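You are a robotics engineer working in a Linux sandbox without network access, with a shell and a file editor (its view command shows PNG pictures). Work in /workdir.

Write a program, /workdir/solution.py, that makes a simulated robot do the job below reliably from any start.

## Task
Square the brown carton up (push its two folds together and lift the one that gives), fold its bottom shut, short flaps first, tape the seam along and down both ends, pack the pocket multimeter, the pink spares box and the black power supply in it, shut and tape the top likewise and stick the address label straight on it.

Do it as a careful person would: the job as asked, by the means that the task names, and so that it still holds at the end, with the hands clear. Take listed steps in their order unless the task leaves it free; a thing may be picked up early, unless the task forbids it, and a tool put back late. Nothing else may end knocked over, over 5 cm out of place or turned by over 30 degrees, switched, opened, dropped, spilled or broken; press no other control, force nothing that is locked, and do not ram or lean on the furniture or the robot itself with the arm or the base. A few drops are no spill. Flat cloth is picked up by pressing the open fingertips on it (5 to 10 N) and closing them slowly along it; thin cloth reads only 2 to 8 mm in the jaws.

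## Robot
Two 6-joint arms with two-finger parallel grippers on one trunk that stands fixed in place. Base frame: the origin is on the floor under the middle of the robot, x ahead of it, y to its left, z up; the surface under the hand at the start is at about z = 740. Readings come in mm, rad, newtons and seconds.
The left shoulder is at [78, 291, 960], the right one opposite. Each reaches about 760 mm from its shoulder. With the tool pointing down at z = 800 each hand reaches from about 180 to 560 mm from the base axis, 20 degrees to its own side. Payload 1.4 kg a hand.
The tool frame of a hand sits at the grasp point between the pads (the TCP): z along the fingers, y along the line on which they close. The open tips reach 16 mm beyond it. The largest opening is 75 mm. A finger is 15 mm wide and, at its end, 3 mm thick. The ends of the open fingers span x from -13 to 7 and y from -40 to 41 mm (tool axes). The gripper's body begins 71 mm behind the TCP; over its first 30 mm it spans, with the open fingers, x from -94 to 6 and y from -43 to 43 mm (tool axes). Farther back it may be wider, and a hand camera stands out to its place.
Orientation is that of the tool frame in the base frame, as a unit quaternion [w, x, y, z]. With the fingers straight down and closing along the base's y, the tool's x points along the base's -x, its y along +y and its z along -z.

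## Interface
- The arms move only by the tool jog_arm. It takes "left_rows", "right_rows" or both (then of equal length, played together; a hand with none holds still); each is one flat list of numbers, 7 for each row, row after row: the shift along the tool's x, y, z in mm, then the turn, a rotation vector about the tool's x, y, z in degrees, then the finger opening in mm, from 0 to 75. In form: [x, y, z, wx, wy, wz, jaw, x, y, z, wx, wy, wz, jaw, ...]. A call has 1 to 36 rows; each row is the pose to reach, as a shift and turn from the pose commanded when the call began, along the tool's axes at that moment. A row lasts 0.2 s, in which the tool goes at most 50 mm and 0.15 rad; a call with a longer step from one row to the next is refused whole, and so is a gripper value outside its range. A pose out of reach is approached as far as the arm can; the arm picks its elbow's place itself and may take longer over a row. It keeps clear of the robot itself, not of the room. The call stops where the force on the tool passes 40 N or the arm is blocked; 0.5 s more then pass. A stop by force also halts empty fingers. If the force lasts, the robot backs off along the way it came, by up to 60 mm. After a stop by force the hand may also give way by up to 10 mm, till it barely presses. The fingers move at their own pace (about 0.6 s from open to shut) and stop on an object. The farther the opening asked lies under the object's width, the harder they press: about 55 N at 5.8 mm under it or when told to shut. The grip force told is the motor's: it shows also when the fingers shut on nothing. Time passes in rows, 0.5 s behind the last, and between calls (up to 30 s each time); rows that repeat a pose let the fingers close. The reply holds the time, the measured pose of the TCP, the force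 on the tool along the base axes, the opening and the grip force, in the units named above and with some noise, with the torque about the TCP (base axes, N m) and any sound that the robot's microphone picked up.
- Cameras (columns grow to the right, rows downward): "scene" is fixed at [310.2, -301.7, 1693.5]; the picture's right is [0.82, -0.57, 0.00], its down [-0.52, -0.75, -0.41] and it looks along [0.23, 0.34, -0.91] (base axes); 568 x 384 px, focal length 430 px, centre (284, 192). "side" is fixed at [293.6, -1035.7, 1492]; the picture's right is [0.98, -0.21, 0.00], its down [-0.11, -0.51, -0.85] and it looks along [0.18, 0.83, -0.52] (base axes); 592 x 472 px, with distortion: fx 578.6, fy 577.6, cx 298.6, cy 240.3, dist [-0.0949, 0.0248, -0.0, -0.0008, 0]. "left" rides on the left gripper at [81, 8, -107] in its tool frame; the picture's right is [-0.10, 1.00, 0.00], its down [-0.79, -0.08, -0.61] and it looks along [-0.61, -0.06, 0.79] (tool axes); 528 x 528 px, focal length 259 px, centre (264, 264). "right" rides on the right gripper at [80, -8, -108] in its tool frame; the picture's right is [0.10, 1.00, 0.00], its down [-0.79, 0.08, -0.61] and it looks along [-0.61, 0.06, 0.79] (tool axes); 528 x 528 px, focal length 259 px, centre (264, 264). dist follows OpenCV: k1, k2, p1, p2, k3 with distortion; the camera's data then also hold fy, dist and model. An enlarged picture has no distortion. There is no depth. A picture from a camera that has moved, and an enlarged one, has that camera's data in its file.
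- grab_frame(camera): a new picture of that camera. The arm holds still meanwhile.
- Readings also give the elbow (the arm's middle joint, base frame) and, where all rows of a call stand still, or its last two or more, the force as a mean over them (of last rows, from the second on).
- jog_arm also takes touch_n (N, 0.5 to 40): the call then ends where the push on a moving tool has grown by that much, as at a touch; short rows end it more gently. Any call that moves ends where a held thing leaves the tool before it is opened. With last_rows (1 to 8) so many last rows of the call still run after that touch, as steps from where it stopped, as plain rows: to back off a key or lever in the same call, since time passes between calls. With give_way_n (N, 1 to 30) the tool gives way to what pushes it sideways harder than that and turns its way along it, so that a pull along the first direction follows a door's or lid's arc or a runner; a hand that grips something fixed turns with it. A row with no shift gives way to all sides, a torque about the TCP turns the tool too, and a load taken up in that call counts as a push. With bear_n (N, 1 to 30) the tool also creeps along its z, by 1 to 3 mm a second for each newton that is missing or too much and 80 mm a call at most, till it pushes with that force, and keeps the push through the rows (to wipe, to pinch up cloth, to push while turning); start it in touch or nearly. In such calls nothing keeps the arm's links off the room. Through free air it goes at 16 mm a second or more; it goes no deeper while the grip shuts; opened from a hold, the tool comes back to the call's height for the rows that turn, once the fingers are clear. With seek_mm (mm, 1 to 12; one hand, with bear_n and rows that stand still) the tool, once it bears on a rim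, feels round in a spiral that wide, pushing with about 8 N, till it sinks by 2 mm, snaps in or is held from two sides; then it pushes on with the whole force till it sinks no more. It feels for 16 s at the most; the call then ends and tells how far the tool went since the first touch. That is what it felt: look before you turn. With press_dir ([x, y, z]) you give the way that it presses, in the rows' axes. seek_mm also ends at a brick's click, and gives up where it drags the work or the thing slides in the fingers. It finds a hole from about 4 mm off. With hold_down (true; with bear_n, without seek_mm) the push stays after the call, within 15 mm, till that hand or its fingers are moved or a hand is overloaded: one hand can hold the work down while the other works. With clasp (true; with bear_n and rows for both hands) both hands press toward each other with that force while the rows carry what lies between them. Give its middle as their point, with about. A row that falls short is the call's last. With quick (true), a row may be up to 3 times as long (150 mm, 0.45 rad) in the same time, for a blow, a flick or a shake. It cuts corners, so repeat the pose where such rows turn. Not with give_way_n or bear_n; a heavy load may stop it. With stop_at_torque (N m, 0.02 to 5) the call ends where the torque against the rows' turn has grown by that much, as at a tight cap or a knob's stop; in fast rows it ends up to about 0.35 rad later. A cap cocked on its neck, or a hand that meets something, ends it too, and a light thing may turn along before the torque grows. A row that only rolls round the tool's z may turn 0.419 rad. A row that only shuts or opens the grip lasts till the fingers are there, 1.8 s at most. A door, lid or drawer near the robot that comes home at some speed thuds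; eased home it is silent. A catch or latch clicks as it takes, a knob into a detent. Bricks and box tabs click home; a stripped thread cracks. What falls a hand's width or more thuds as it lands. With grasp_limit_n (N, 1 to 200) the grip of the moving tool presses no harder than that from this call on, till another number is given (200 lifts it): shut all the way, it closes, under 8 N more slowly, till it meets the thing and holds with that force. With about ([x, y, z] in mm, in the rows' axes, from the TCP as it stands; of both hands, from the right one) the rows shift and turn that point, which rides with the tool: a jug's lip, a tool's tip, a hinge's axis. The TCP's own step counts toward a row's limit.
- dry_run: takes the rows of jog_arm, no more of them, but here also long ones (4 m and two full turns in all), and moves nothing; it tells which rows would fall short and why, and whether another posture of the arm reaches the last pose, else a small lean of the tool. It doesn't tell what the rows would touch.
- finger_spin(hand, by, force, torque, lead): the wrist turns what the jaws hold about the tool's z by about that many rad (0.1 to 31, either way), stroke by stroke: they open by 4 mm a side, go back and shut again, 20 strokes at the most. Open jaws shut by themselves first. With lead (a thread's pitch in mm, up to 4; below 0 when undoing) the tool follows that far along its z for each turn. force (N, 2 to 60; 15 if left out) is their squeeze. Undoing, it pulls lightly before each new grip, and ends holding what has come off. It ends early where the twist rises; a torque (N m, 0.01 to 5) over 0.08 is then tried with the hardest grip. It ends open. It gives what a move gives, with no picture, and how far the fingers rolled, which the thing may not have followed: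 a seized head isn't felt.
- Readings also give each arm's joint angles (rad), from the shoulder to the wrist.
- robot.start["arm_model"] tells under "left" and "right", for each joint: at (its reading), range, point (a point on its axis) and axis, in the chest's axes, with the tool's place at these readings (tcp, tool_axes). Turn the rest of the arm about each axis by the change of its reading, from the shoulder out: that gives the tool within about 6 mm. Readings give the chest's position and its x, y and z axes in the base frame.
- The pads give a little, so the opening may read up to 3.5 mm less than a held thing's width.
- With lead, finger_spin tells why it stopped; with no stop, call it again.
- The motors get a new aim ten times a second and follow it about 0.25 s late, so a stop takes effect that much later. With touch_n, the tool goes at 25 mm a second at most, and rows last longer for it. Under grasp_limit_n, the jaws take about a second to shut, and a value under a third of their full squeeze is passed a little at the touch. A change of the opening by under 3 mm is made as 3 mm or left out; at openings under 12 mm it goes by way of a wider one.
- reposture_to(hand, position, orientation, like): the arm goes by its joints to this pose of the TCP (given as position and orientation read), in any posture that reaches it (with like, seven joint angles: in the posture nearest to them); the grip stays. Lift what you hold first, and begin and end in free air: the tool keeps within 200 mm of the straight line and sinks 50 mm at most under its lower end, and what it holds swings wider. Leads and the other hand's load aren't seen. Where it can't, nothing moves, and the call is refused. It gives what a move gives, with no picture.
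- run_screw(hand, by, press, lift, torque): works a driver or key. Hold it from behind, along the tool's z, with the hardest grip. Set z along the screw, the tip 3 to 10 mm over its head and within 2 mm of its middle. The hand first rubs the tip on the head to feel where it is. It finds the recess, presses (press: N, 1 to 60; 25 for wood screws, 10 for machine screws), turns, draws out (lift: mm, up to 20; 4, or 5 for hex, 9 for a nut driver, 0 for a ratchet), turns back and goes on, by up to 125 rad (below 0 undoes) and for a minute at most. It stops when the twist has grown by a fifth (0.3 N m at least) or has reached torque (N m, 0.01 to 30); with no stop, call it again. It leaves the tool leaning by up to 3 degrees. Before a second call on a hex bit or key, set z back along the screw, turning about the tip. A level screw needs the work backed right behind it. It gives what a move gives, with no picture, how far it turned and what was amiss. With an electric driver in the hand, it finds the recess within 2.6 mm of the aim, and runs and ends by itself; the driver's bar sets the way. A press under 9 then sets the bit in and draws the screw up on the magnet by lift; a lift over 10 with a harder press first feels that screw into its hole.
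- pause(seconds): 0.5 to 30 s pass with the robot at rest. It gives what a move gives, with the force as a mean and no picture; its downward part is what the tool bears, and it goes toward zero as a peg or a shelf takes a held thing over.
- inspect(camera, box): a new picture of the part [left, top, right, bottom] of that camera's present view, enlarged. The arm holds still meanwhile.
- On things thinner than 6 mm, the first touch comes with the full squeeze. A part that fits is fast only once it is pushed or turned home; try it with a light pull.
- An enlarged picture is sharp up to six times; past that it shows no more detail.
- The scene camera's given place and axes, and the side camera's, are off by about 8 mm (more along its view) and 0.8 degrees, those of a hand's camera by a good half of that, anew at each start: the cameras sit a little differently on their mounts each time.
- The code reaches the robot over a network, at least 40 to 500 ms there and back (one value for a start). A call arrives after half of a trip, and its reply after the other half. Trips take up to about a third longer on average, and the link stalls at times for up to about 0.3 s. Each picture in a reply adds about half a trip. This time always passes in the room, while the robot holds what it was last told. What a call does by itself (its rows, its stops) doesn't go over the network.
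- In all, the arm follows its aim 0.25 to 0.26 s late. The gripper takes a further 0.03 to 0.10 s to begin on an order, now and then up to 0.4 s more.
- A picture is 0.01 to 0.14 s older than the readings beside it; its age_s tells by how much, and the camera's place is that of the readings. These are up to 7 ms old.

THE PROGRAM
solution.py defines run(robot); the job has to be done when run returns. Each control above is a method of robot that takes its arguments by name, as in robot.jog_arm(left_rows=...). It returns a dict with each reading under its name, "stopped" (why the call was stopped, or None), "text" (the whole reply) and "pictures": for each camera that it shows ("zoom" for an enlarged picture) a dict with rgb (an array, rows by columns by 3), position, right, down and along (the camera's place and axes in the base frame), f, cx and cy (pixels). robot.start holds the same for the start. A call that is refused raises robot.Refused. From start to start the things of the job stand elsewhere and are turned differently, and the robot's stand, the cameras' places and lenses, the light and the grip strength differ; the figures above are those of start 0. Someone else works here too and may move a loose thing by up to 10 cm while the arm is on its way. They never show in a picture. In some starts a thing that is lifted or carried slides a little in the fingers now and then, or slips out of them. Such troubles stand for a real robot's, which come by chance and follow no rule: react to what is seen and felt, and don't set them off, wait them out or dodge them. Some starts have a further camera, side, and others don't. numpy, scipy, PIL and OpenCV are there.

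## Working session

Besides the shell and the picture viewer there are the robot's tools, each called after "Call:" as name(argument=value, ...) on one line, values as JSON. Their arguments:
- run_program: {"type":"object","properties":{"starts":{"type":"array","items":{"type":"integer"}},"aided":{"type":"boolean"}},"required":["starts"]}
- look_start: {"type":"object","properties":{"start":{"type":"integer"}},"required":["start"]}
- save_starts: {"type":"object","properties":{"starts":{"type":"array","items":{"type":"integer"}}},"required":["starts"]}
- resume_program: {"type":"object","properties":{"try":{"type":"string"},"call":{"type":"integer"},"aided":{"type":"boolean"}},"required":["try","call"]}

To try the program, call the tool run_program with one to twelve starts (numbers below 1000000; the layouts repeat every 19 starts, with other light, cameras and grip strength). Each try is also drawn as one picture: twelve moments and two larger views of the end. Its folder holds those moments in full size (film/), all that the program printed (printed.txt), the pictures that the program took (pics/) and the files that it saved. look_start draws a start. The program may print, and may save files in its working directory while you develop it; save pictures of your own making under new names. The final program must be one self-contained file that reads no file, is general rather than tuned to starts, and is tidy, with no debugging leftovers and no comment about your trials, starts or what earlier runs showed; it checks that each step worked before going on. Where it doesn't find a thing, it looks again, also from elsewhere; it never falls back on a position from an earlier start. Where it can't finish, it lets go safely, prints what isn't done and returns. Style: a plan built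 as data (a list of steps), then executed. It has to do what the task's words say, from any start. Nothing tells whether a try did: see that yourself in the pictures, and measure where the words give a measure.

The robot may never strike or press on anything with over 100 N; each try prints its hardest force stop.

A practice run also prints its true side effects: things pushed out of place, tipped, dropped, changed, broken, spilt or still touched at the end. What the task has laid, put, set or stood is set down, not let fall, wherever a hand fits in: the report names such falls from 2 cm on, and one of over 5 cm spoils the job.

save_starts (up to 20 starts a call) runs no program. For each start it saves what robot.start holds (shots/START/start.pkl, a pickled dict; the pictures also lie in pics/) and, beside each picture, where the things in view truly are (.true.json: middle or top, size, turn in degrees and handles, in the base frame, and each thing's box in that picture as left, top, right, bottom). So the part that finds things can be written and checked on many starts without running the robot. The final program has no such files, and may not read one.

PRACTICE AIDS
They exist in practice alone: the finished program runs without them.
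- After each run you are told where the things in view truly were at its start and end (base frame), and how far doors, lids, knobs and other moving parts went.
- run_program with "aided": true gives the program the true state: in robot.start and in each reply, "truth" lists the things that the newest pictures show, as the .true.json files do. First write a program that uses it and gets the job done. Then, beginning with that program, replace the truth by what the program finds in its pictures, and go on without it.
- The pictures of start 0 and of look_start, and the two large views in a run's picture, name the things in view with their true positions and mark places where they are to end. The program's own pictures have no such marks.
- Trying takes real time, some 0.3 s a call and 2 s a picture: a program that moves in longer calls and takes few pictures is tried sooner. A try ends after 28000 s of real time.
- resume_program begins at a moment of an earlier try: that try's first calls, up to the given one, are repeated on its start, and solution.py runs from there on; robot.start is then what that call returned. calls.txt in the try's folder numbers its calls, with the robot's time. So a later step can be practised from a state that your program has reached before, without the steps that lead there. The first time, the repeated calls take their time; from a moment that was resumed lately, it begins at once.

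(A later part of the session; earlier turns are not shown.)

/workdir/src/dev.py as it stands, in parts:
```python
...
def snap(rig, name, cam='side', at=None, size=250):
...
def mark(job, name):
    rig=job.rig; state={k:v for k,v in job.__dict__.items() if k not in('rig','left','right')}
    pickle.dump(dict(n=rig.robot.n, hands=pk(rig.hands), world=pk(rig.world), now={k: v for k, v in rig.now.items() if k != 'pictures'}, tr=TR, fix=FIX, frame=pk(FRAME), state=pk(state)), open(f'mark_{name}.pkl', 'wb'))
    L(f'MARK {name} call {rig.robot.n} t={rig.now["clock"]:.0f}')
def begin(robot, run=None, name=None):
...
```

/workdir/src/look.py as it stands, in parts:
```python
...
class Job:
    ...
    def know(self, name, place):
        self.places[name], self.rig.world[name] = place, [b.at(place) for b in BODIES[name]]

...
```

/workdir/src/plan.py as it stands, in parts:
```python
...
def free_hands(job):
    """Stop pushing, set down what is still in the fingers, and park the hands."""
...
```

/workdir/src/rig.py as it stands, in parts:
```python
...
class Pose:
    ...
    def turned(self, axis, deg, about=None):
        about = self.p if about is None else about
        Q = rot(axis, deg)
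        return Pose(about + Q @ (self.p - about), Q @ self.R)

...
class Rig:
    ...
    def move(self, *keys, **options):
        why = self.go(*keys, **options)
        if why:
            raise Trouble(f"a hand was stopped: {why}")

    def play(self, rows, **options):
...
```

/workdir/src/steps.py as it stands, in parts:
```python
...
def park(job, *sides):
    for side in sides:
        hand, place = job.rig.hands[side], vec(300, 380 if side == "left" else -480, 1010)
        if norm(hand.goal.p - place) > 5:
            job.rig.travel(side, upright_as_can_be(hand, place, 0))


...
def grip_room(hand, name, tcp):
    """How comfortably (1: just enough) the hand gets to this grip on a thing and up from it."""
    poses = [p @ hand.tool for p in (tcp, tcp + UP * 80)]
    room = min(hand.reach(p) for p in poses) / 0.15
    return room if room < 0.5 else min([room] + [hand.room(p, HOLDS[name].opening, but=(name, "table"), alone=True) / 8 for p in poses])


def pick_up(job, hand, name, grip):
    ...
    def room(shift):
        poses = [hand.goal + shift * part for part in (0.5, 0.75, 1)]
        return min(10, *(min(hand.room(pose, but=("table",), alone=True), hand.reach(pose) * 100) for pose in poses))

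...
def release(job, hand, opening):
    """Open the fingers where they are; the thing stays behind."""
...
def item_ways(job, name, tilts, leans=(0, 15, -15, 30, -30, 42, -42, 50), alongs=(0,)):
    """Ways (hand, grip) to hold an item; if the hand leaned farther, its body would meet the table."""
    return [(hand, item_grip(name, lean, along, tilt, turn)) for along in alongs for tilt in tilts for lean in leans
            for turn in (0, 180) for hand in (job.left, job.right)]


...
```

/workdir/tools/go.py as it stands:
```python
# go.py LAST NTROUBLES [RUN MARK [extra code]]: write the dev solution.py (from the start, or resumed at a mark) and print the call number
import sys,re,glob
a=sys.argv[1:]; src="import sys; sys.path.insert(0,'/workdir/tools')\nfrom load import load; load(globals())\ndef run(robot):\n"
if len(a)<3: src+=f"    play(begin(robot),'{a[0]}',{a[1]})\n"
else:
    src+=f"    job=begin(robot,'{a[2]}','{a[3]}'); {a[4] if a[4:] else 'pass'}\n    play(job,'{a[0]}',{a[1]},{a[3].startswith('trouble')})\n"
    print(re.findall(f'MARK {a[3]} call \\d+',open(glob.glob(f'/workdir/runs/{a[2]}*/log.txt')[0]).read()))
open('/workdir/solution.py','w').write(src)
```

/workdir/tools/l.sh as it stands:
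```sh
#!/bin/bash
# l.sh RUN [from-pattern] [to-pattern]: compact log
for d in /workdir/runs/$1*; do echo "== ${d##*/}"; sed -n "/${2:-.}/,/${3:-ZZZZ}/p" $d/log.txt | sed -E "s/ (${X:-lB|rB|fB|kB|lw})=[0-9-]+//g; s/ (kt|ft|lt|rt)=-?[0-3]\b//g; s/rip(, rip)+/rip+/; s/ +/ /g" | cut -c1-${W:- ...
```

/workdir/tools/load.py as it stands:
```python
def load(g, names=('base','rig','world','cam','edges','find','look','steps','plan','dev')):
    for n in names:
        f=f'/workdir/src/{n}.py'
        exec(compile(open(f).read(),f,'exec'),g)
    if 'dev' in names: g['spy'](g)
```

```bash
cd /workdir; cat > solution.py <<'E'
import sys; sys.path.insert(0,'/workdir/tools')
from load import load; load(globals())
def run(robot):
    job=begin(robot,'083_start130','square'); rig=job.rig
    free_hands(job)
    for name in ITEMS:
        l,w,h=ITEMS[name]; P=job.places[name]; opts=[]
        for hand,grip in item_ways(job,name,(12,-12,20,-20),(0,15,-15,30,-30)):
          for z in (10,16,24):
            for s in (1,-1):
                tipped=P@Pose((0,0,z)).turned((1,0,0),s*80,vec(0,-s*w/2,z))
                hand.use(ORIGIN)
                opts.append((min(1.5,grip_room(hand,name,P@grip),grip_room(hand,name,tipped@grip),hand.room(tipped@grip,70,(name,),True)/3)-z/100,hand,grip,tipped))
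                hand.use(TIP)
        m,hand,grip,tipped=max(opts,key=lambda o:o[0]); L(name,m,hand.side)
        if m<0.3: continue
        try:
            pick_up(job,hand,name,grip)
            rig.move({hand.side:tipped+UP*30},{hand.side:tipped},speed=50)
            release(job,hand,66); rig.move({hand.side:hand.goal@Pose((0,0,-60))},speed=50); hand.use(TIP)
            job.know(name,P); park(job,hand.side)
        except Trouble as e: L('x',e); free_hands(job)
        snap(rig,'edge','scene',P.p,120); L({k:TR[name].get(k) for k in('centre','yaw','tilt')})
    mark(job,'edged')
    play(job,'stood',6,True)
E
```

```text
(no output)
```

Call:
resume_program(try="083_start130", call=190, aided=true)

```text
start 130: the program ran to its end; ended at 618 s after 66 calls; force stops 0; side effects: none; picture: runs/084_start130/film.png
truly, at the start (base frame, mm): brown carton middle [372.0, -235.0, 742.0], turned -73.0 degrees; pocket multimeter middle [457.0, 198.0, 754.0], turned -113.0 degrees; brown carton inside top [332.0, -247.0, 818.0], turned -73.0 degrees; pink spares box middle [360.0, 77.0, 754.0], turned 102.0 degrees; black power supply middle [459.0, 17.0, 755.0], turned 12.0 degrees; address label middle [602.0, 72.0, 815.0], turned -71.0 degrees; brown carton left bottom flap middle [283.0, -226.0, 748.0], turned to 0.0 degrees (shut 90.0, open 0.0); brown carton left wall middle [362.0, -201.0, 748.0], turned to 2.0 degrees (shut 90.0, open 0.0); brown carton front bottom flap middle [290.0, -260.0, 742.0], turned to 0.0 degrees (shut 90.0, open 0.0); brown carton left top flap middle [441.0, -177.0, 748.0], turned to 0.0 degrees (shut 90.0, open 0.0); brown carton front top flap middle [455.0, -210.0, 742.0], turned to 0.0 degrees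 (shut 90.0, open 0.0); brown carton back bottom flap middle [334.0, -404.0, 751.0], turned to 0.0 degrees (shut 90.0, open 0.0); brown carton back wall middle [416.0, -378.0, 751.0], turned to 178.0 degrees (shut 90.0, open 0.0); label feeder middle [627.0, 81.0, 777.0], turned -71.0 degrees; brown carton back top flap middle [499.0, -353.0, 751.0], turned to 0.0 degrees (shut 90.0, open 0.0); brown carton right bottom flap middle [348.0, -436.0, 744.0], turned to -0.0 degrees (shut 90.0, open 0.0)
truly, at the end (base frame, mm): brown carton middle [345.0, -212.0, 864.0], turned -55.0 degrees; pocket multimeter middle [383.0, 260.0, 754.0], turned -113.0 degrees; brown carton inside top [408.0, -168.0, 906.0], turned -55.0 degrees; pink spares box middle [579.0, 277.0, 754.0], turned 88.0 degrees; black power supply middle [308.0, 187.0, 755.0], turned 12.0 degrees; address label middle [602.0, 72.0, 815.0], turned -71.0 degrees; brown carton front bottom flap middle [345.0, -212.0, 950.0], turned to 0.0 degrees (shut 90.0, open 0.0); brown carton left bottom flap middle [344.0, -77.0, 946.0], turned to 0.0 degrees (shut 90.0, open 0.0); brown carton right bottom flap middle [473.0, -260.0, 946.0], turned to -0.0 degrees (shut 90.0, open 0.0); brown carton back bottom flap middle [472.0, -125.0, 950.0], turned to 0.0 degrees (shut 90.0, open 0.0); brown carton left wall middle [344.0, -77.0, 864.0], turned to 89.1 degrees (shut 90.0, open 0.0); brown carton right wall middle [473.0, -260.0, 864.0], turned to 89.1 degrees (shut 90.0, open 0.0); brown carton back wall middle [472.0, -125.0, 864.0], turned to 90.9 degrees (shut 90.0, open 0.0); brown carton front top flap middle [346.0, -211.0, 778.0], turned to 1.2 degrees (shut 90.0, open 0.0); brown carton left top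 flap middle [344.0, -77.0, 782.0], turned to 0.0 degrees (shut 90.0, open 0.0); brown carton right top flap middle [473.0, -260.0, 782.0], turned to 0.0 degrees (shut 90.0, open 0.0)
truly, parts that move: brown carton left bottom flap turns from 90 (shut) to 0 (open) degrees: 0 at the start, 0 to 0 on the way, 0 at the end; brown carton left wall turns from 90 (shut) to 0 (open) degrees: 2 at the start, 2 to 135 on the way, 89.1 at the end; brown carton front bottom flap turns from 90 (shut) to 0 (open) degrees: 0 at the start, 0 to 0 on the way, 0 at the end; brown carton left top flap turns from 90 (shut) to 0 (open) degrees: 0 at the start, 0 to 0 on the way, 0 at the end; brown carton front top flap turns from 90 (shut) to 0 (open) degrees: 0 at the start, 0 to 1.2 on the way, 1.2 at the end; brown carton back bottom flap turns from 90 (shut) to 0 (open) degrees: 0 at the start, -1.9 to 0.1 on the way, 0 at the end; brown carton back wall turns from 90 (shut) to 0 (open) degrees: 178 at the start, 45 to 178 on the way, 90.9 at the end; brown carton back top flap turns from 90 (shut) to 0 (open) degrees: 0 at the start, 0 to 0 on the way, -0 at the end
```

```bash
cd /workdir; W=120 tools/l.sh 084 | grep -v "^held\|^took" | head -70
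```

```text
== 084_start130
pocket multimeter 1.1552171526309203 left
 see multimeter p1 e0.51 c0.38 d0.2 moved [1.3 0.1] err [-1.8 1.2] 0.7
x the pocket multimeter is not in the fingers
{'centre': [383.0, 260.0, 754.0], 'yaw': -113.0, 'tilt': 0}
pink spares box 1.34 left
 see pink p3 e0.71 c0.66 d0.3 moved [1.3 0.4] err [-0.9 -0.2] -0.5
{'centre': [579.0, 277.0, 754.0], 'yaw': 88.0, 'tilt': 0}
black power supply -3.345404206570029 left
MARK edged call 224 t=530
 see box p6 e0.62 d0.1 moved [0.6 0.1] err [ 0.8 -0.5] -0.1 skew -3/-2 [-1 0 39 1] 3s
 see box p6 e0.15 d0.2 UNSURE moved [47.9 0.1] err [ -6. -48.4] -0.4 skew 0/-2 [50 4 3 10] 2s
 see box p6 e0.62 d0.1 moved [0.6 0.1] err [ 0.8 -0.5] -0.1 skew -3/-2 [-1 0 39 1] 3s
 see pink p8 e0.69 c0.92 d0.3 moved [1.9 0.7] err [-0.3 -0.5] 0.1
 see multimeter p10 e0.53 c0.57 d0.2 moved [13.5 0.3] err [-1.4 0.8] 0.1
 see box p12 e0.67 d0.4 moved [0.7 0.3] err [1.3 0.2] 0.1 skew -2/-2 [-1 0 1 1] 1s
carry [ 0. 0. 15.] 0.0 0.0 lm0,0,-1 F0,1,-1 rm-1,0,-1 F1,0,0 C 391 -152 742 -89 0
pinch 2.9 lm-1,2,-2 F-2,2,-1 rm-1,0,-1 F1,0,0 C 415 -144 808 -90 33
down 2.9 lm2,0,2 F-1,1,1 rm-1,0,-1 F1,0,0 C 345 -212 864 -55 90
 see box p13 e0.53 d0.1 moved [0.8 0.6] err [-0.1 -2. ] 0.5 skew 1/1 [ 0 -1 1 -1] 1s
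MARK stood call 256 t=618
```

```bash
cd /workdir; W=120 tools/l.sh 084 | head -14; W=120 tools/l.sh 083 | grep "^held\|^took"
```

```text
== 084_start130
pocket multimeter 1.1552171526309203 left
 see multimeter p1 e0.51 c0.38 d0.2 moved [1.3 0.1] err [-1.8 1.2] 0.7
took pocket multimeter 31.7 lm2,-1,0 F0,0,1 rm0,0,0 F-1,0,0 C 391 -152 742 -89 0
x the pocket multimeter is not in the fingers
{'centre': [383.0, 260.0, 754.0], 'yaw': -113.0, 'tilt': 0}
pink spares box 1.34 left
 see pink p3 e0.71 c0.66 d0.3 moved [1.3 0.4] err [-0.9 -0.2] -0.5
took pink spares box 50.9 lm1,0,0 F0,0,1 rm-1,0,1 F-1,0,0 C 391 -152 742 -89 0
held 85.5 [-1. -1.1 1.6] -0.8 lm1,0,1 F-1,0,-2 rm-1,0,1 F0,0,0 C 391 -152 742 -89 0
{'centre': [579.0, 277.0, 754.0], 'yaw': 88.0, 'tilt': 0}
black power supply -3.345404206570029 left
MARK edged call 224 t=530
 see box p6 e0.62 d0.1 moved [0.6 0.1] err [ 0.8 -0.5] -0.1 skew -3/-2 [-1 0 39 1] 3s
took pocket multimeter 0.0 lm0,1,0 F0,0,0 rm0,1,0 F0,0,0 C 372 -235 742 -73 0
took pink spares box 50.6 lm0,1,0 F0,0,0 rm-1,1,1 F0,0,0 C 372 -235 742 -73 0
held 76.4 [-2.5 -0.4 2.4] -1.0 lm1,0,2 F1,0,-1 rm-1,1,0 F0,1,0 C 372 -235 742 -73 0
```

```bash
cd /workdir; python3 tools/go.py back 8; cat tools/fall.sh; grep -n "label" tools/fake.py | head
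```

```text
cd /workdir; python3 tools/go.py label 1; (python3 tools/fake.py 0 1 2 3 4 5 6 7 8 9 > /tmp/w/f1.txt 2>&1 &  python3 tools/fake.py 10 11 12 13 14 15 16 17 18 > /tmp/w/f2.txt 2>&1; wait); cat /tmp/w/f1.txt /tmp/w/f2.txt | tr -d '\n' | sed -E 's/(L[0-9]+ [0-9]+s cpu)/\n\1/g; s/  +/ | /g'; echo
33:        if c<3 and not(where and 'lay_label' in where[0] and c>-7): s.bad(where,'arms',round(c))
48:G['Job'].see_label_held=lambda s:None; G['locate_label']=lambda v,p,d:(G['Sighting'](p,1,1,[0]*3),np.zeros(2)); G['tape_shows']=lambda v,b,p,o:np.ones(len(p)) if (G['unit'](v.pose.p-p.mean(0))@o>.25) else np.full(len(p),np.nan)
```

```bash
cd /workdir; sed -i 's/go.py label 1/go.py back 1/' tools/fall.sh; tools/fall.sh | cut -c1-220
```

```text
 
L0 1143s cpu41 [ 410. -170.] | 
L1 1140s cpu45 [ 415. -170.] | 
L2 1235s cpu55 [ 420. -170.] | 
L3 1221s cpu80 [ 415. -170.] | hold_aside:598 l hits address label -20 (462, 109, 807, 19) | tape:654 l hits address label -13 (466, 101, 814, 19) 
L4 1166s cpu43 [ 405. -180.] | fold:513 l hits address label -1 (476, -53, 815, 2) | hold_aside:598 l hits address label 0 (437, -31, 813, 2) 
L5 1182s cpu41 [ 415. -170.] | 
L6 1154s cpu39 [ 405. -170.] | hold_aside:598 l hits address label -6 (464, 86, 828, 19) | tape:654 l hits address label 3 (467, 79, 834, 19) 
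L7 1142s cpu43 [ 410. -170.] | 
L8 1161s cpu40 [ 415. -170.] | 
L9 1137s cpu42 [ 415. -170.] | 
L10 1149s cpu40 [ 415. -170.] | 
L11 1221s cpu78 [ 405. -180.] | drag:231 l hits pocket multimeter -13 (261, 110, 758, 2) | tape:656 r hits address label -3 (319, 1, 825, 12) 
L12 1186s cpu49 [ 445. -170.] | 
L13 1154s cpu38 [ 430. -170.] | 
L14 1161s cpu39 [ 416. -170.] | 
L15 1211s cpu39 [ 455. -170.] | roll:618 arms 2 
L16 1184s cpu41 [ 415. -170.] | 
L17 1152s cpu40 [ 415. -170.] | 
L18 1129s cpu38 [ 405. -150.] 
```

```bash
cd /workdir; sed -n 298,660p src/steps.py
```

```text
                shift_item(job, name, *(functools.partial(fine, name, *test) for test in ((packing, 15), (upright, 15), (upright, 4)))))

    def clear_away(name, drags=3):
        return move_aside(name) or drags and drag_item(job, name) and clear_away(name, drags - 1)

    if not lay_gun_ready(job) and aside(job, GUN, job.places[GUN]) < -10:
        shift_gun(job, gun_spots(job, range(-60, 100, 20)), lambda spot: aside(job, GUN, spot) > 0)
    order = sorted(ITEMS, key=lambda name: abs(job.places[name].p[0] - 450))
    for name in [name for name in order if not clear_away(name)]:
        if not clear_away(name) and aside(job, name, job.places[name]) < -16:
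            raise Trouble(f"there is no other place for the {name}")
    job.tidy = True


def handle_grip(lean=10, camera=1, tilt=0):
    """The TCP in the gun's axes; for taping, the camera is on the side of its nose."""
    return Pose(HANDLE, rot((1, 0, 0), tilt) @ frame((sin(lean), 0, -cos(lean)), x=(camera, 0, 0)))


def gun_ways(job):
    return [(job.right, handle_grip(lean, camera, tilt)) for tilt in (0, 6, -6, 12, -12)
            for camera, leans in ((-1, (10, 20, 30, 40, 50)), (1, (10, -8, 25, -24))) for lean in leans]


def shift_gun(job, spots, good, drags=2):
    """Move the gun; if it lies too far off for that, draw it nearer by its hub first."""
    return (shift(job, GUN, gun_ways(job), spots, good) or
            drags and drag(job, GUN, circle(UP * 53, 24, 4), gun_ways(job)) and shift_gun(job, spots, good, drags - 1))


def gun_is_ready(job, place, margin=0):
    return grip_room(job.right, GUN, place @ handle_grip()) > 1 + margin / 20 and aside(job, GUN, place) > margin


def gun_spots(job, yaws):
    return spots_near(job, GUN, (-640, -350), yaws)


def lay_gun_ready(job):
    """Turn the gun so that the right hand can take it the way it has to for taping; tells whether there was room for that."""
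    return (gun_is_ready(job, job.places[GUN]) or
            shift_gun(job, gun_spots(job, range(0, 100, 10)), lambda spot: gun_is_ready(job, spot, 15)))


def gun_is_back(job):
    return GUN not in job.doubted and max(np.divide(job.places[GUN].gap(job.gun_home), (32, 20))) < 1


def return_gun(job):
    """Put the gun back where it was found; if no one grip serves for that, by way of another place."""
    if job.toppled():
        return lay_flat(job)
    homes = [job.gun_home + vec(x, y, 0) for x, y in ((0, 0), (-15, 0), (0, -15), (0, 15), (-20, 15), (-20, -15))]
    grips = [grip for hand, grip in gun_ways(job) if any(grip_room(hand, GUN, home @ grip) > 1.3 for home in homes)]
    halfway = lambda spot: any(grip_room(job.right, GUN, spot @ grip) > 1.7 for grip in grips)
    if not (shift_gun(job, homes, bool) or shift_gun(job, gun_spots(job, range(0, 100, 10)), halfway)):
        raise Trouble("the tape gun's place is out of reach")


def slide_flat_carton(job):
    rig = job.rig

    def tips(place):
        return {hand.side: upright_as_can_be(hand, place @ vec(x, 0, 10)) for hand, x in ((job.left, -55), (job.right, 190))}

    if flat_place(job) is job.places[FLAT]:
        return
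    _, on = job.approach(lambda: [raised(tips(job.places[FLAT]), 110), tips(job.places[FLAT])], functools.partial(job.see, FLAT))
    start, end = job.places[FLAT], flat_place(job)
    job.doubted.add(FLAT)
    rig.move(raised(on, 15), {**raised(on, -5), "speed": 40}, speed=120)
    for part in (0, 0.5, 1, 1):
        key = tips(start.toward(end, part))
        key = {s: Pose((*key[s].p[:2], rig.hands[s].pose.p[2]), key[s].R) for s in SIDES}
        rig.move({**key, "left_push": -UP * 4, "right_push": -UP * 4}, speed=60, rest=1)
        for hand in rig.hands.values() if part else ():
            hand.trim(UP)
    note("drag")
    rig.let_go(*SIDES)
    rig.move(raised(key, 110), speed=120)
    job.know(FLAT, end)
    job.see(FLAT, *SIDES)


def square_up(job):
    """Push the two folds together, lift the right one as it gives, and bend on so far that the carton springs back square."""
    rig, left, right = job.rig, job.left, job.right
    slide_flat_carton(job)
    _, tips = job.approach(lambda: [raised(fold_tips(job.places[FLAT]), h) for h in (90, 0)], functools.partial(job.see, FLAT))
    job.doubted.add(FLAT)
    place, height = job.places[FLAT], 9.5 + (0, 2, -2)[job.attempt % 3]
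    u = place.R[:, 0]
    rig.move(raised(tips, 20), {**raised(tips, -4), "speed": 30}, speed=120)
    note("table", left.pose.p[2], right.pose.p[2])
    tips = {s: Pose((*tips[s].p[:2], rig.hands[s].pose.p[2]), tips[s].R) for s in SIDES}
    rig.move({"left": tips["left"], "left_push": -UP * 3, "right": tips["right"] + UP * (height + 3.5)}, {"right": tips["right"] + UP * height}, speed=30)
    right.trim()
    rig.move({"right": right.goal - u * 32}, speed=30)
    rig.move({**{h.side: Pose(h.pose.p, h.goal.R) for h in (left, right)}, "right_push": -u * 6, "left_push": u * 5 - UP * 3})
    note("between", norm(right.pose.p - left.pose.p), right.pose.p[2] - left.pose.p[2])
    first = {s: Pose(rig.hands[s].pose.p, tips[s].R) for s in SIDES}

    def key(opened, rocked, force):
        """The carton is opened so far, and rocked up by so much about its lower right corner."""
        a = first["left"] + (u * (1 - cos(rocked)) + UP * sin(rocked)) * LONG
        b = first["right"] + (u * (cos(opened - rocked) - cos(2)) + UP * (sin(opened - rocked) - sin(2))) * WIDE
        push = unit(b.p - a.p) * force
        return {"left": a, "right": b, "left_push": push - UP * 3 * (opened < 40), "right_push": -push}

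    rig.move(key(2, 0, 10), speed=70)
    span = norm(right.pose.p - left.pose.p)
    for force in (11, 14, 17, 20):
        rig.move(key(30, 0, force), speed=60, rest=3)
        note("open", force)
        gave = norm(right.pose.p - left.pose.p) < span - 7
        if gave:
            rig.move(key(50, 0, 13), key(65, 0, 10), key(80, 0, 8), key(95, 10, 8), key(110, 25, 8), key(125, 40, 8), key(137, 52, 8), speed=70)
            rig.pause(25)
            note("far")
            rig.move(key(125, 37, 6), key(110, 20, 3), key(95, 5, 1), key(90, 0, 0), speed=70)
            break
    rig.let_go(*SIDES)
    rig.move({"left": left.goal - u * 8 + UP * 40, "right": right.goal + u * 30 + UP * 15}, speed=80)
    if not gave:
        raise Trouble("the fold did not give")
    job.kept_free = work_room(job)
    job.know_carton(lying(place, ON_FLAPS))
    job.see_carton(*SIDES, afresh=True)
    if abs(job.box.skew) > 15:
        raise Trouble("the carton is not square")


def flap_pinch(along, radius, swing):
    """The TCP in a flap's axes; the fingers come over its free edge, swung toward its left end."""
    return Pose((along, CARD / 2, radius), frame((sin(swing), 0, -cos(swing)), x=(-cos(swing), 0, -sin(swing))))


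def carrying(job, pinch):
    """Poses of the far flap by which the carton, however it droops from the pinch, gets to the work place clear of other things."""
    box, hand, others = job.box, job.left, job.rig.things("carton", "table")
    start, end = box.flap("far"), Carton(job.work[box.rim], box.rim).flap("far")
    walls = carried_along(start.inv() @ box.pose, np.vstack([fence(LONG + 8, WIDE + 8, z, 2) for z in (0, 45, 90)]))
    middle = start + UP * 45 if box.stands else start.toward(end, 0.53)
    middle.p[2] = max(middle.p[2], TABLE + math.hypot(box.rim, WIDE) * (not box.stands) + 14)

    def way(lift, back, tilt):
        above, detour = end.turned(end.R[:, 0], tilt) + UP * 45, UP * lift - end.R[:, 1] * back
        return [middle + detour, above + detour, above, end.turned(end.R[:, 0], min(tilt, 0)) + UP * 15, end]

    def cost(detour):
        flaps = [a.toward(b, k / 3) for a, b in zip([start] + way(*detour), way(*detour)[:-1]) for k in (1, 2, 3)]
        rooms = [clearance(carried_along(f.turned(f.R[:, 0], droop, f @ pinch.p), walls), others) for f in flaps for droop in (-8, 12)]
        rooms += [min(hand.reach(f @ pinch) * 100 - 10, clearance(hand.balls(f @ pinch, 0), others)) for f in flaps]
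        return norm(np.minimum(np.subtract(rooms, 12), 0)) + norm(np.subtract(detour, (0, 0, 15))) / 20

    best = min(itertools.product((0, 30, 60), (0, 30, 60), (15, 0, -10)), key=cost)
    note("carry", vec(*best), cost(best), cost((0, 0, 15)))
    return [flap @ pinch for flap in way(*best)]


def stand_up(job):
    """Pinch the far long flap of the empty carton, and swing or carry the carton onto its lower end, at the work place."""
    rig, hand, back, pinches = job.rig, job.left, Pose((0, 0, -70)), []

    def keys():
        box, tilt = job.box, 0 if job.box.stands else 35
        for swing in (45, 52, 58):
            pinches.append(flap_pinch(-20, 56, swing))
            flat = box.flap("far") @ pinches[-1]
            entry, tipped = flat.turned(-box.u, tilt), flat.turned(-box.u, tilt, box.pose @ vec(0, -WIDE / 2, 0))
            if hand.room(entry @ back, 45, alone=True) > -55:
                break
        return [{"left": entry @ back, "left_jaw": 45}, {"left": entry}, {"left": tipped, "left_jaw": 0}]

    park(job, "right")
    hand.use(ORIGIN)
    _, entry, tipped = job.approach(keys, job.see_carton)
    *way, end = carrying(job, pinches[-1])
    rig.move(entry, speed=80)
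    rig.move(tipped, speed=50, rest=5, grasp_limit_n=20)
    note("pinch", hand.width)
    box = job.box
    del rig.world["carton"]
    rig.move(*[{"left": pose} for pose in way], speed=80, turn=25)
    rig.move({"left": end - UP * 2}, speed=30)
    note("down", hand.width)
    rig.move({"left": end}, {"left_jaw": 30, "rows": 3}, {"left": end @ Pose((0, 0, -80))}, speed=80)
    hand.use(TIP)
    job.know_carton(Carton(job.work[box.rim], box.rim, box.skew, **box.folded))
    job.see_carton(*SIDES, afresh=True)


# How a hand pushes a flap: the place on it (along and off its crease), the force, the hand's lean and tilt, and its opening.
Push = collections.namedtuple("Push", "flap along radius force lean tilt jaw", defaults=(0, 0))


def flap_keys(job, pushes, stages):
    """Keys by which the fingertips of both hands follow their flaps from outside; a stage is the two flaps' angles."""
    keys, box = [], job.box
    for stage, gap in [((0, 0), 45), ((0, 0), 12)] + [(stage, 3) for stage in stages]:
        key, angles = {}, {push.flap: max(angle, box.folded[push.flap]) for push, angle in zip(pushes, stage)}
        for side, s, push in (("right", -1, pushes[1]), ("left", 1, pushes[0])):
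            angle, beside = angles[push.flap], job.right.balls(key["right"], 0) if key else None
            face = box.flap(push.flap, angle)
            want = pointing(face @ vec(push.along, CARD + gap, push.radius), box.u * s, min(push.lean, 168 - angle)).turned(box.u, push.tilt)
            key[side] = job.rig.hands[side].ease(want, push.jaw, keys[-1][side] if keys else None, box.bent(**angles).boxes(), beside)
            key[side + "_push"] = -face.R[:, 1] * push.force * min(1, (angle - box.folded[push.flap]) / 28)
            key[side + "_jaw"] = push.jaw
        keys.append(key)
    return keys


def fold(job, keys, name, lag):
    """Follow two flaps; give up if they keep a hand back by more than lag."""
    for part in (keys[1:4], keys[4:6], keys[6:8], keys[8:]):
        job.rig.move(*part, speed=65, rest=1)
        note("fold")
        if part[-1] is not keys[-1] and max(norm(job.left.miss), norm(job.right.miss)) > lag:
            raise Trouble(f"the {name} flaps are caught")


def fold_short_flaps(job):
    """Both at once, along the carton's longer diagonal to bring it square, and far past flat, as they spring back."""
    rig = job.rig
    stages = [(angle, angle) for angle in (10, 25, 45, 65, 85, 105, 120, 135, 143)]
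    keys = job.approach(lambda: flap_keys(job, [Push(name, -1.4 * job.box.skew, 56, 4.0, 33) for name in SIDES], stages), job.follow_carton)
    fold(job, keys, "short", 16)
    rig.pause(12)
    rig.move(*[slack(k) for k in keys[-2:4:-1]], speed=100)
    job.know_carton(Carton(job.box.pose, job.box.rim, left=89, right=88))
    job.see_carton(*SIDES, afresh=True)
    if min(job.box.folded["left"], job.box.folded["right"]) < 70:
        raise Trouble("a short flap still stands up")


def tuck_far_flap(job):
    """The long flaps would catch on short ones that stand proud: keep those down, and bend the far flap over them."""
    rig, pinch, back = job.rig, flap_pinch(-78, 45, 65), Pose((0, 0, -70))

    def keys():
        tips, jaws = pointing(job.box.at(0, -34, -9), job.box.t, 22), job.box.flap("far") @ pinch
        return [{"left": jaws @ back, "left_jaw": 30, "right": tips + UP * 110, "right_jaw": 75},
                {"left": jaws, "right": tips + UP * 35}, {"right": tips, "speed": 40}]

    above, beside, down = job.approach(keys, job.follow_carton)
    bent = lambda angle: job.box.flap("far", angle) @ pinch
    rig.move(beside, down, {"left_jaw": 0, "rows": 5}, speed=80, grasp_limit_n=25)
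    note("held", job.left.width)
    rig.move(*[{"left": bent(angle), "left_push": -UP * 3} for angle in (20, 45, 66)], turn=20, rest=25)
    note("tucked")
    rig.move({"left": bent(37), "left_push": UP * 0}, {"left_jaw": 22, "rows": 3}, {"left": bent(37) @ back, "right": above["right"]}, speed=90)
    job.know_carton(job.box.bent(far=36, left=89, right=89))
    job.see_carton(*SIDES, afresh=True)
    if job.box.folded["far"] < 12:
        raise Trouble("the far flap did not bend")


def fold_long_flaps(job):
    """One finger of the left hand lays the far flap flat; the other then backs the far wall while the right hand folds the near flap."""
    rig, far, near = job.rig, Push("far", -14, 44, 7.6, 48, -22, 62), Push("near", -14, 52, 7.6, 48)
    stages = ((50, 4), (62, 6), (76, 6), (90, 6), (90, 22), (90, 45), (90, 65), (90, 80), (90, 92))
    job.left.use(TIP + vec(0, -far.jaw / 2, 0))
    keys = job.approach(lambda: flap_keys(job, (far, near), stages), job.follow_carton)
    t = job.box.t
    for key in keys[5:]:
        key["left"], key["left_push"] = key["left"] - t * 10 * (key is not keys[5]), -t * (key["right_push"] @ t) - UP * 11
    fold(job, keys, "long", 24)
    rig.pause(10)
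    rig.move(*[{"left": a["left"], "right": b["right"], "left_push": UP * 0, "right_push": UP * 0} for a, b in zip(keys[4:1:-1], keys[9:6:-1])],
             raised({"left": keys[2]["left"], "right": keys[7]["right"]}, 25), speed=80)
    job.left.use(TIP)
    job.know_carton(job.box.bent(near=52, far=52))
    job.see_carton(*SIDES, afresh=True)
    if min(job.box.folded["near"], job.box.folded["far"]) < 40:
        raise Trouble("a long flap still stands up")


def hold_flaps(job):
    """Press both long flaps flat with the left hand's open fingers, near the left end."""
    def key(angle, gap, force):
        box = job.box
        _, y, z = box.pose.inv() @ (box.flap("far", angle) @ vec(0, CARD + gap, 56))
        return {"left": pointing(box.pose @ vec(-70, 0, z), box.u, 45), "left_jaw": 2 * y - 3, "left_push": -UP * force}

    job.approach(lambda: [{**key(44, 8, 0), **raised(key(44, 8, 0), 40)}], job.follow_carton)
    job.rig.move(key(44, 8, 0), key(52, 2, 0), key(64, 2, 6), key(80, 2, 12), key(90, 2, 15), speed=40)
    job.know_carton(job.box.bent(**dict.fromkeys(job.box.folded, 90)))


def hold_aside(job, passing):
    """Take the left hand off the seam and let it steady the carton from the far side, clear of the roller's passing poses."""
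    rig, box, hand = job.rig, job.box, job.left
    swept, others = np.vstack([job.right.balls(pose) for pose in passing]), rig.things("carton", "table")
    holds = [pointing(box.at(x, 57, CARD), heading(bearing(box.u) + askew), lean) @ level((0, 0, 0), roll)
             for roll in (0, -6, 6, -12) for lean in (50, 56, 63) for x in (-82, -55) for askew in (-45, -30, -60)]
    hold = max(holds, key=lambda pose: min(hand.reach(pose) / 0.25, apart(hand.balls(pose, 0), swept) / 15,
                                           clearance(hand.balls(pose, 0), others) / 12, 1.2))
    note("aside", box.pose.inv() @ hold.p, hold.R[:, 1] @ UP, hand.reach(hold) * 10, apart(hand.balls(hold, 0), swept), clearance(hand.balls(hold, 0), others))
    rig.move({"left": hand.goal + UP * 8, "left_push": UP * 0}, {"left": hand.goal + UP * 35 - box.u * 15}, speed=60)
    rig.travel("left", hold + UP * 35, 0)
    rig.move({"left": hold - UP * 3}, {"left_push": -UP * 16}, speed=50)


LEGS = {ON_FLAPS: -51, ON_BOTTOM: -46}


def roller_at(box, x, z, tilt):
    """The roller's pose in the plane of the seam; at tilt 0 the gun's nose points down, at more toward the carton's left."""
    return Pose(box.at(x, 0, z), frame(-box.t, x=-UP * cos(tilt) - box.u * sin(tilt)))


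def tape(job):
    """One strip: up the right end, along the seam and down the left end."""
    rig, gun = job.rig, job.right
    wall, top, leg = LONG / 2 + CARD + 12, CARD + 12, LEGS[job.box.rim]

    def key(x, z, tilt, push=(0, 0)):
        return {"right": roller_at(job.box, x, z, tilt), "right_push": job.box.u * push[0] + UP * push[1]}

    def roll(*keys):
        rig.move(*keys, speed=40, rest=1)
        note("tape", job.box.pose.inv() @ gun.pose.p - UP * job.box.rim)

    if not lay_gun_ready(job):
        raise Trouble("the tape gun is out of reach")
    pick_up(job, gun, GUN, handle_grip())
    rig.travel("right", roller_at(job.box, wall + 50, 20, 12))
    hold_flaps(job)
    job.see_held(gun)
    roll(key(wall + 30, leg, 12), key(wall + 8, leg, 12))
    roll(key(wall - 4, leg, 12), key(wall - 4, leg, 12, (-5, 0)))
    roll(key(wall - 4, -16, 12, (-5, 0.7)), key(wall - 4, -5, 12, (-4, 1)))
    if not rig.heard("rip"):
        raise Trouble("the tape does not take on the right end")
    roll(key(wall, 0, 12, (-1, 1)), key(wall - 3, top, 10, (-0.5, 0.5)), key(104, top + 5, 8))
    for _ in range(3):
        if norm(gun.miss) > 4:
            gun.trim()
            roll(key(104, top + 5, 8))
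    roll(key(104, top - 2, 8), key(104, top - 2, 8, (0, -8)))
    gun.bias = np.zeros(6)
    roll(key(85, top, 3, (-1.3, -9)))
    roll(key(55, top, -5, (-1.3, -9)), key(10, top, -10, (-1.3, -9)))
    hold_aside(job, [key(*k)["right"] for k in ((15, top, -10), (-45, top, -28), (-90, top, -50), (-wall, top, -58), (-wall, leg, -58))])
    job.see_held(gun)
    roll(key(-45, top, -28, (-1.5, -9)), key(-90, top, -50, (-1.5, -7)))
    on_top = gun.pose.p[2]
    for x in range(-98, -190, -7):
        roll(key(x, top, -58, (-1.5, -7)))
        if gun.pose.p[2] < on_top - 10:
            break
    roll(key(-3 - wall, -14, -58), key(2 - wall, -14, -58, (6, 0)))
    roll(key(2 - wall, leg, -58, (6, 0)))
    if rig.heard("rip"):
        job.taped.add(job.box.rim)
    roll(key(-wall - 15, leg - 2, -50), key(-wall - 30, leg - 4, -30), key(-wall - 80, leg - 4, -20))
    rig.move({"left": job.left.goal + UP * 10, "left_push": UP * 0}, {"left": job.left.goal @ Pose((0, 0, -60))}, speed=80)
    park(job, "left")
    rig.move({"right": gun.goal + UP * 110}, speed=120)
    put_down(job, gun, job.places[GUN])
    if job.box.rim not in job.taped:
        raise Trouble("the tape did not take on the left end")
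```

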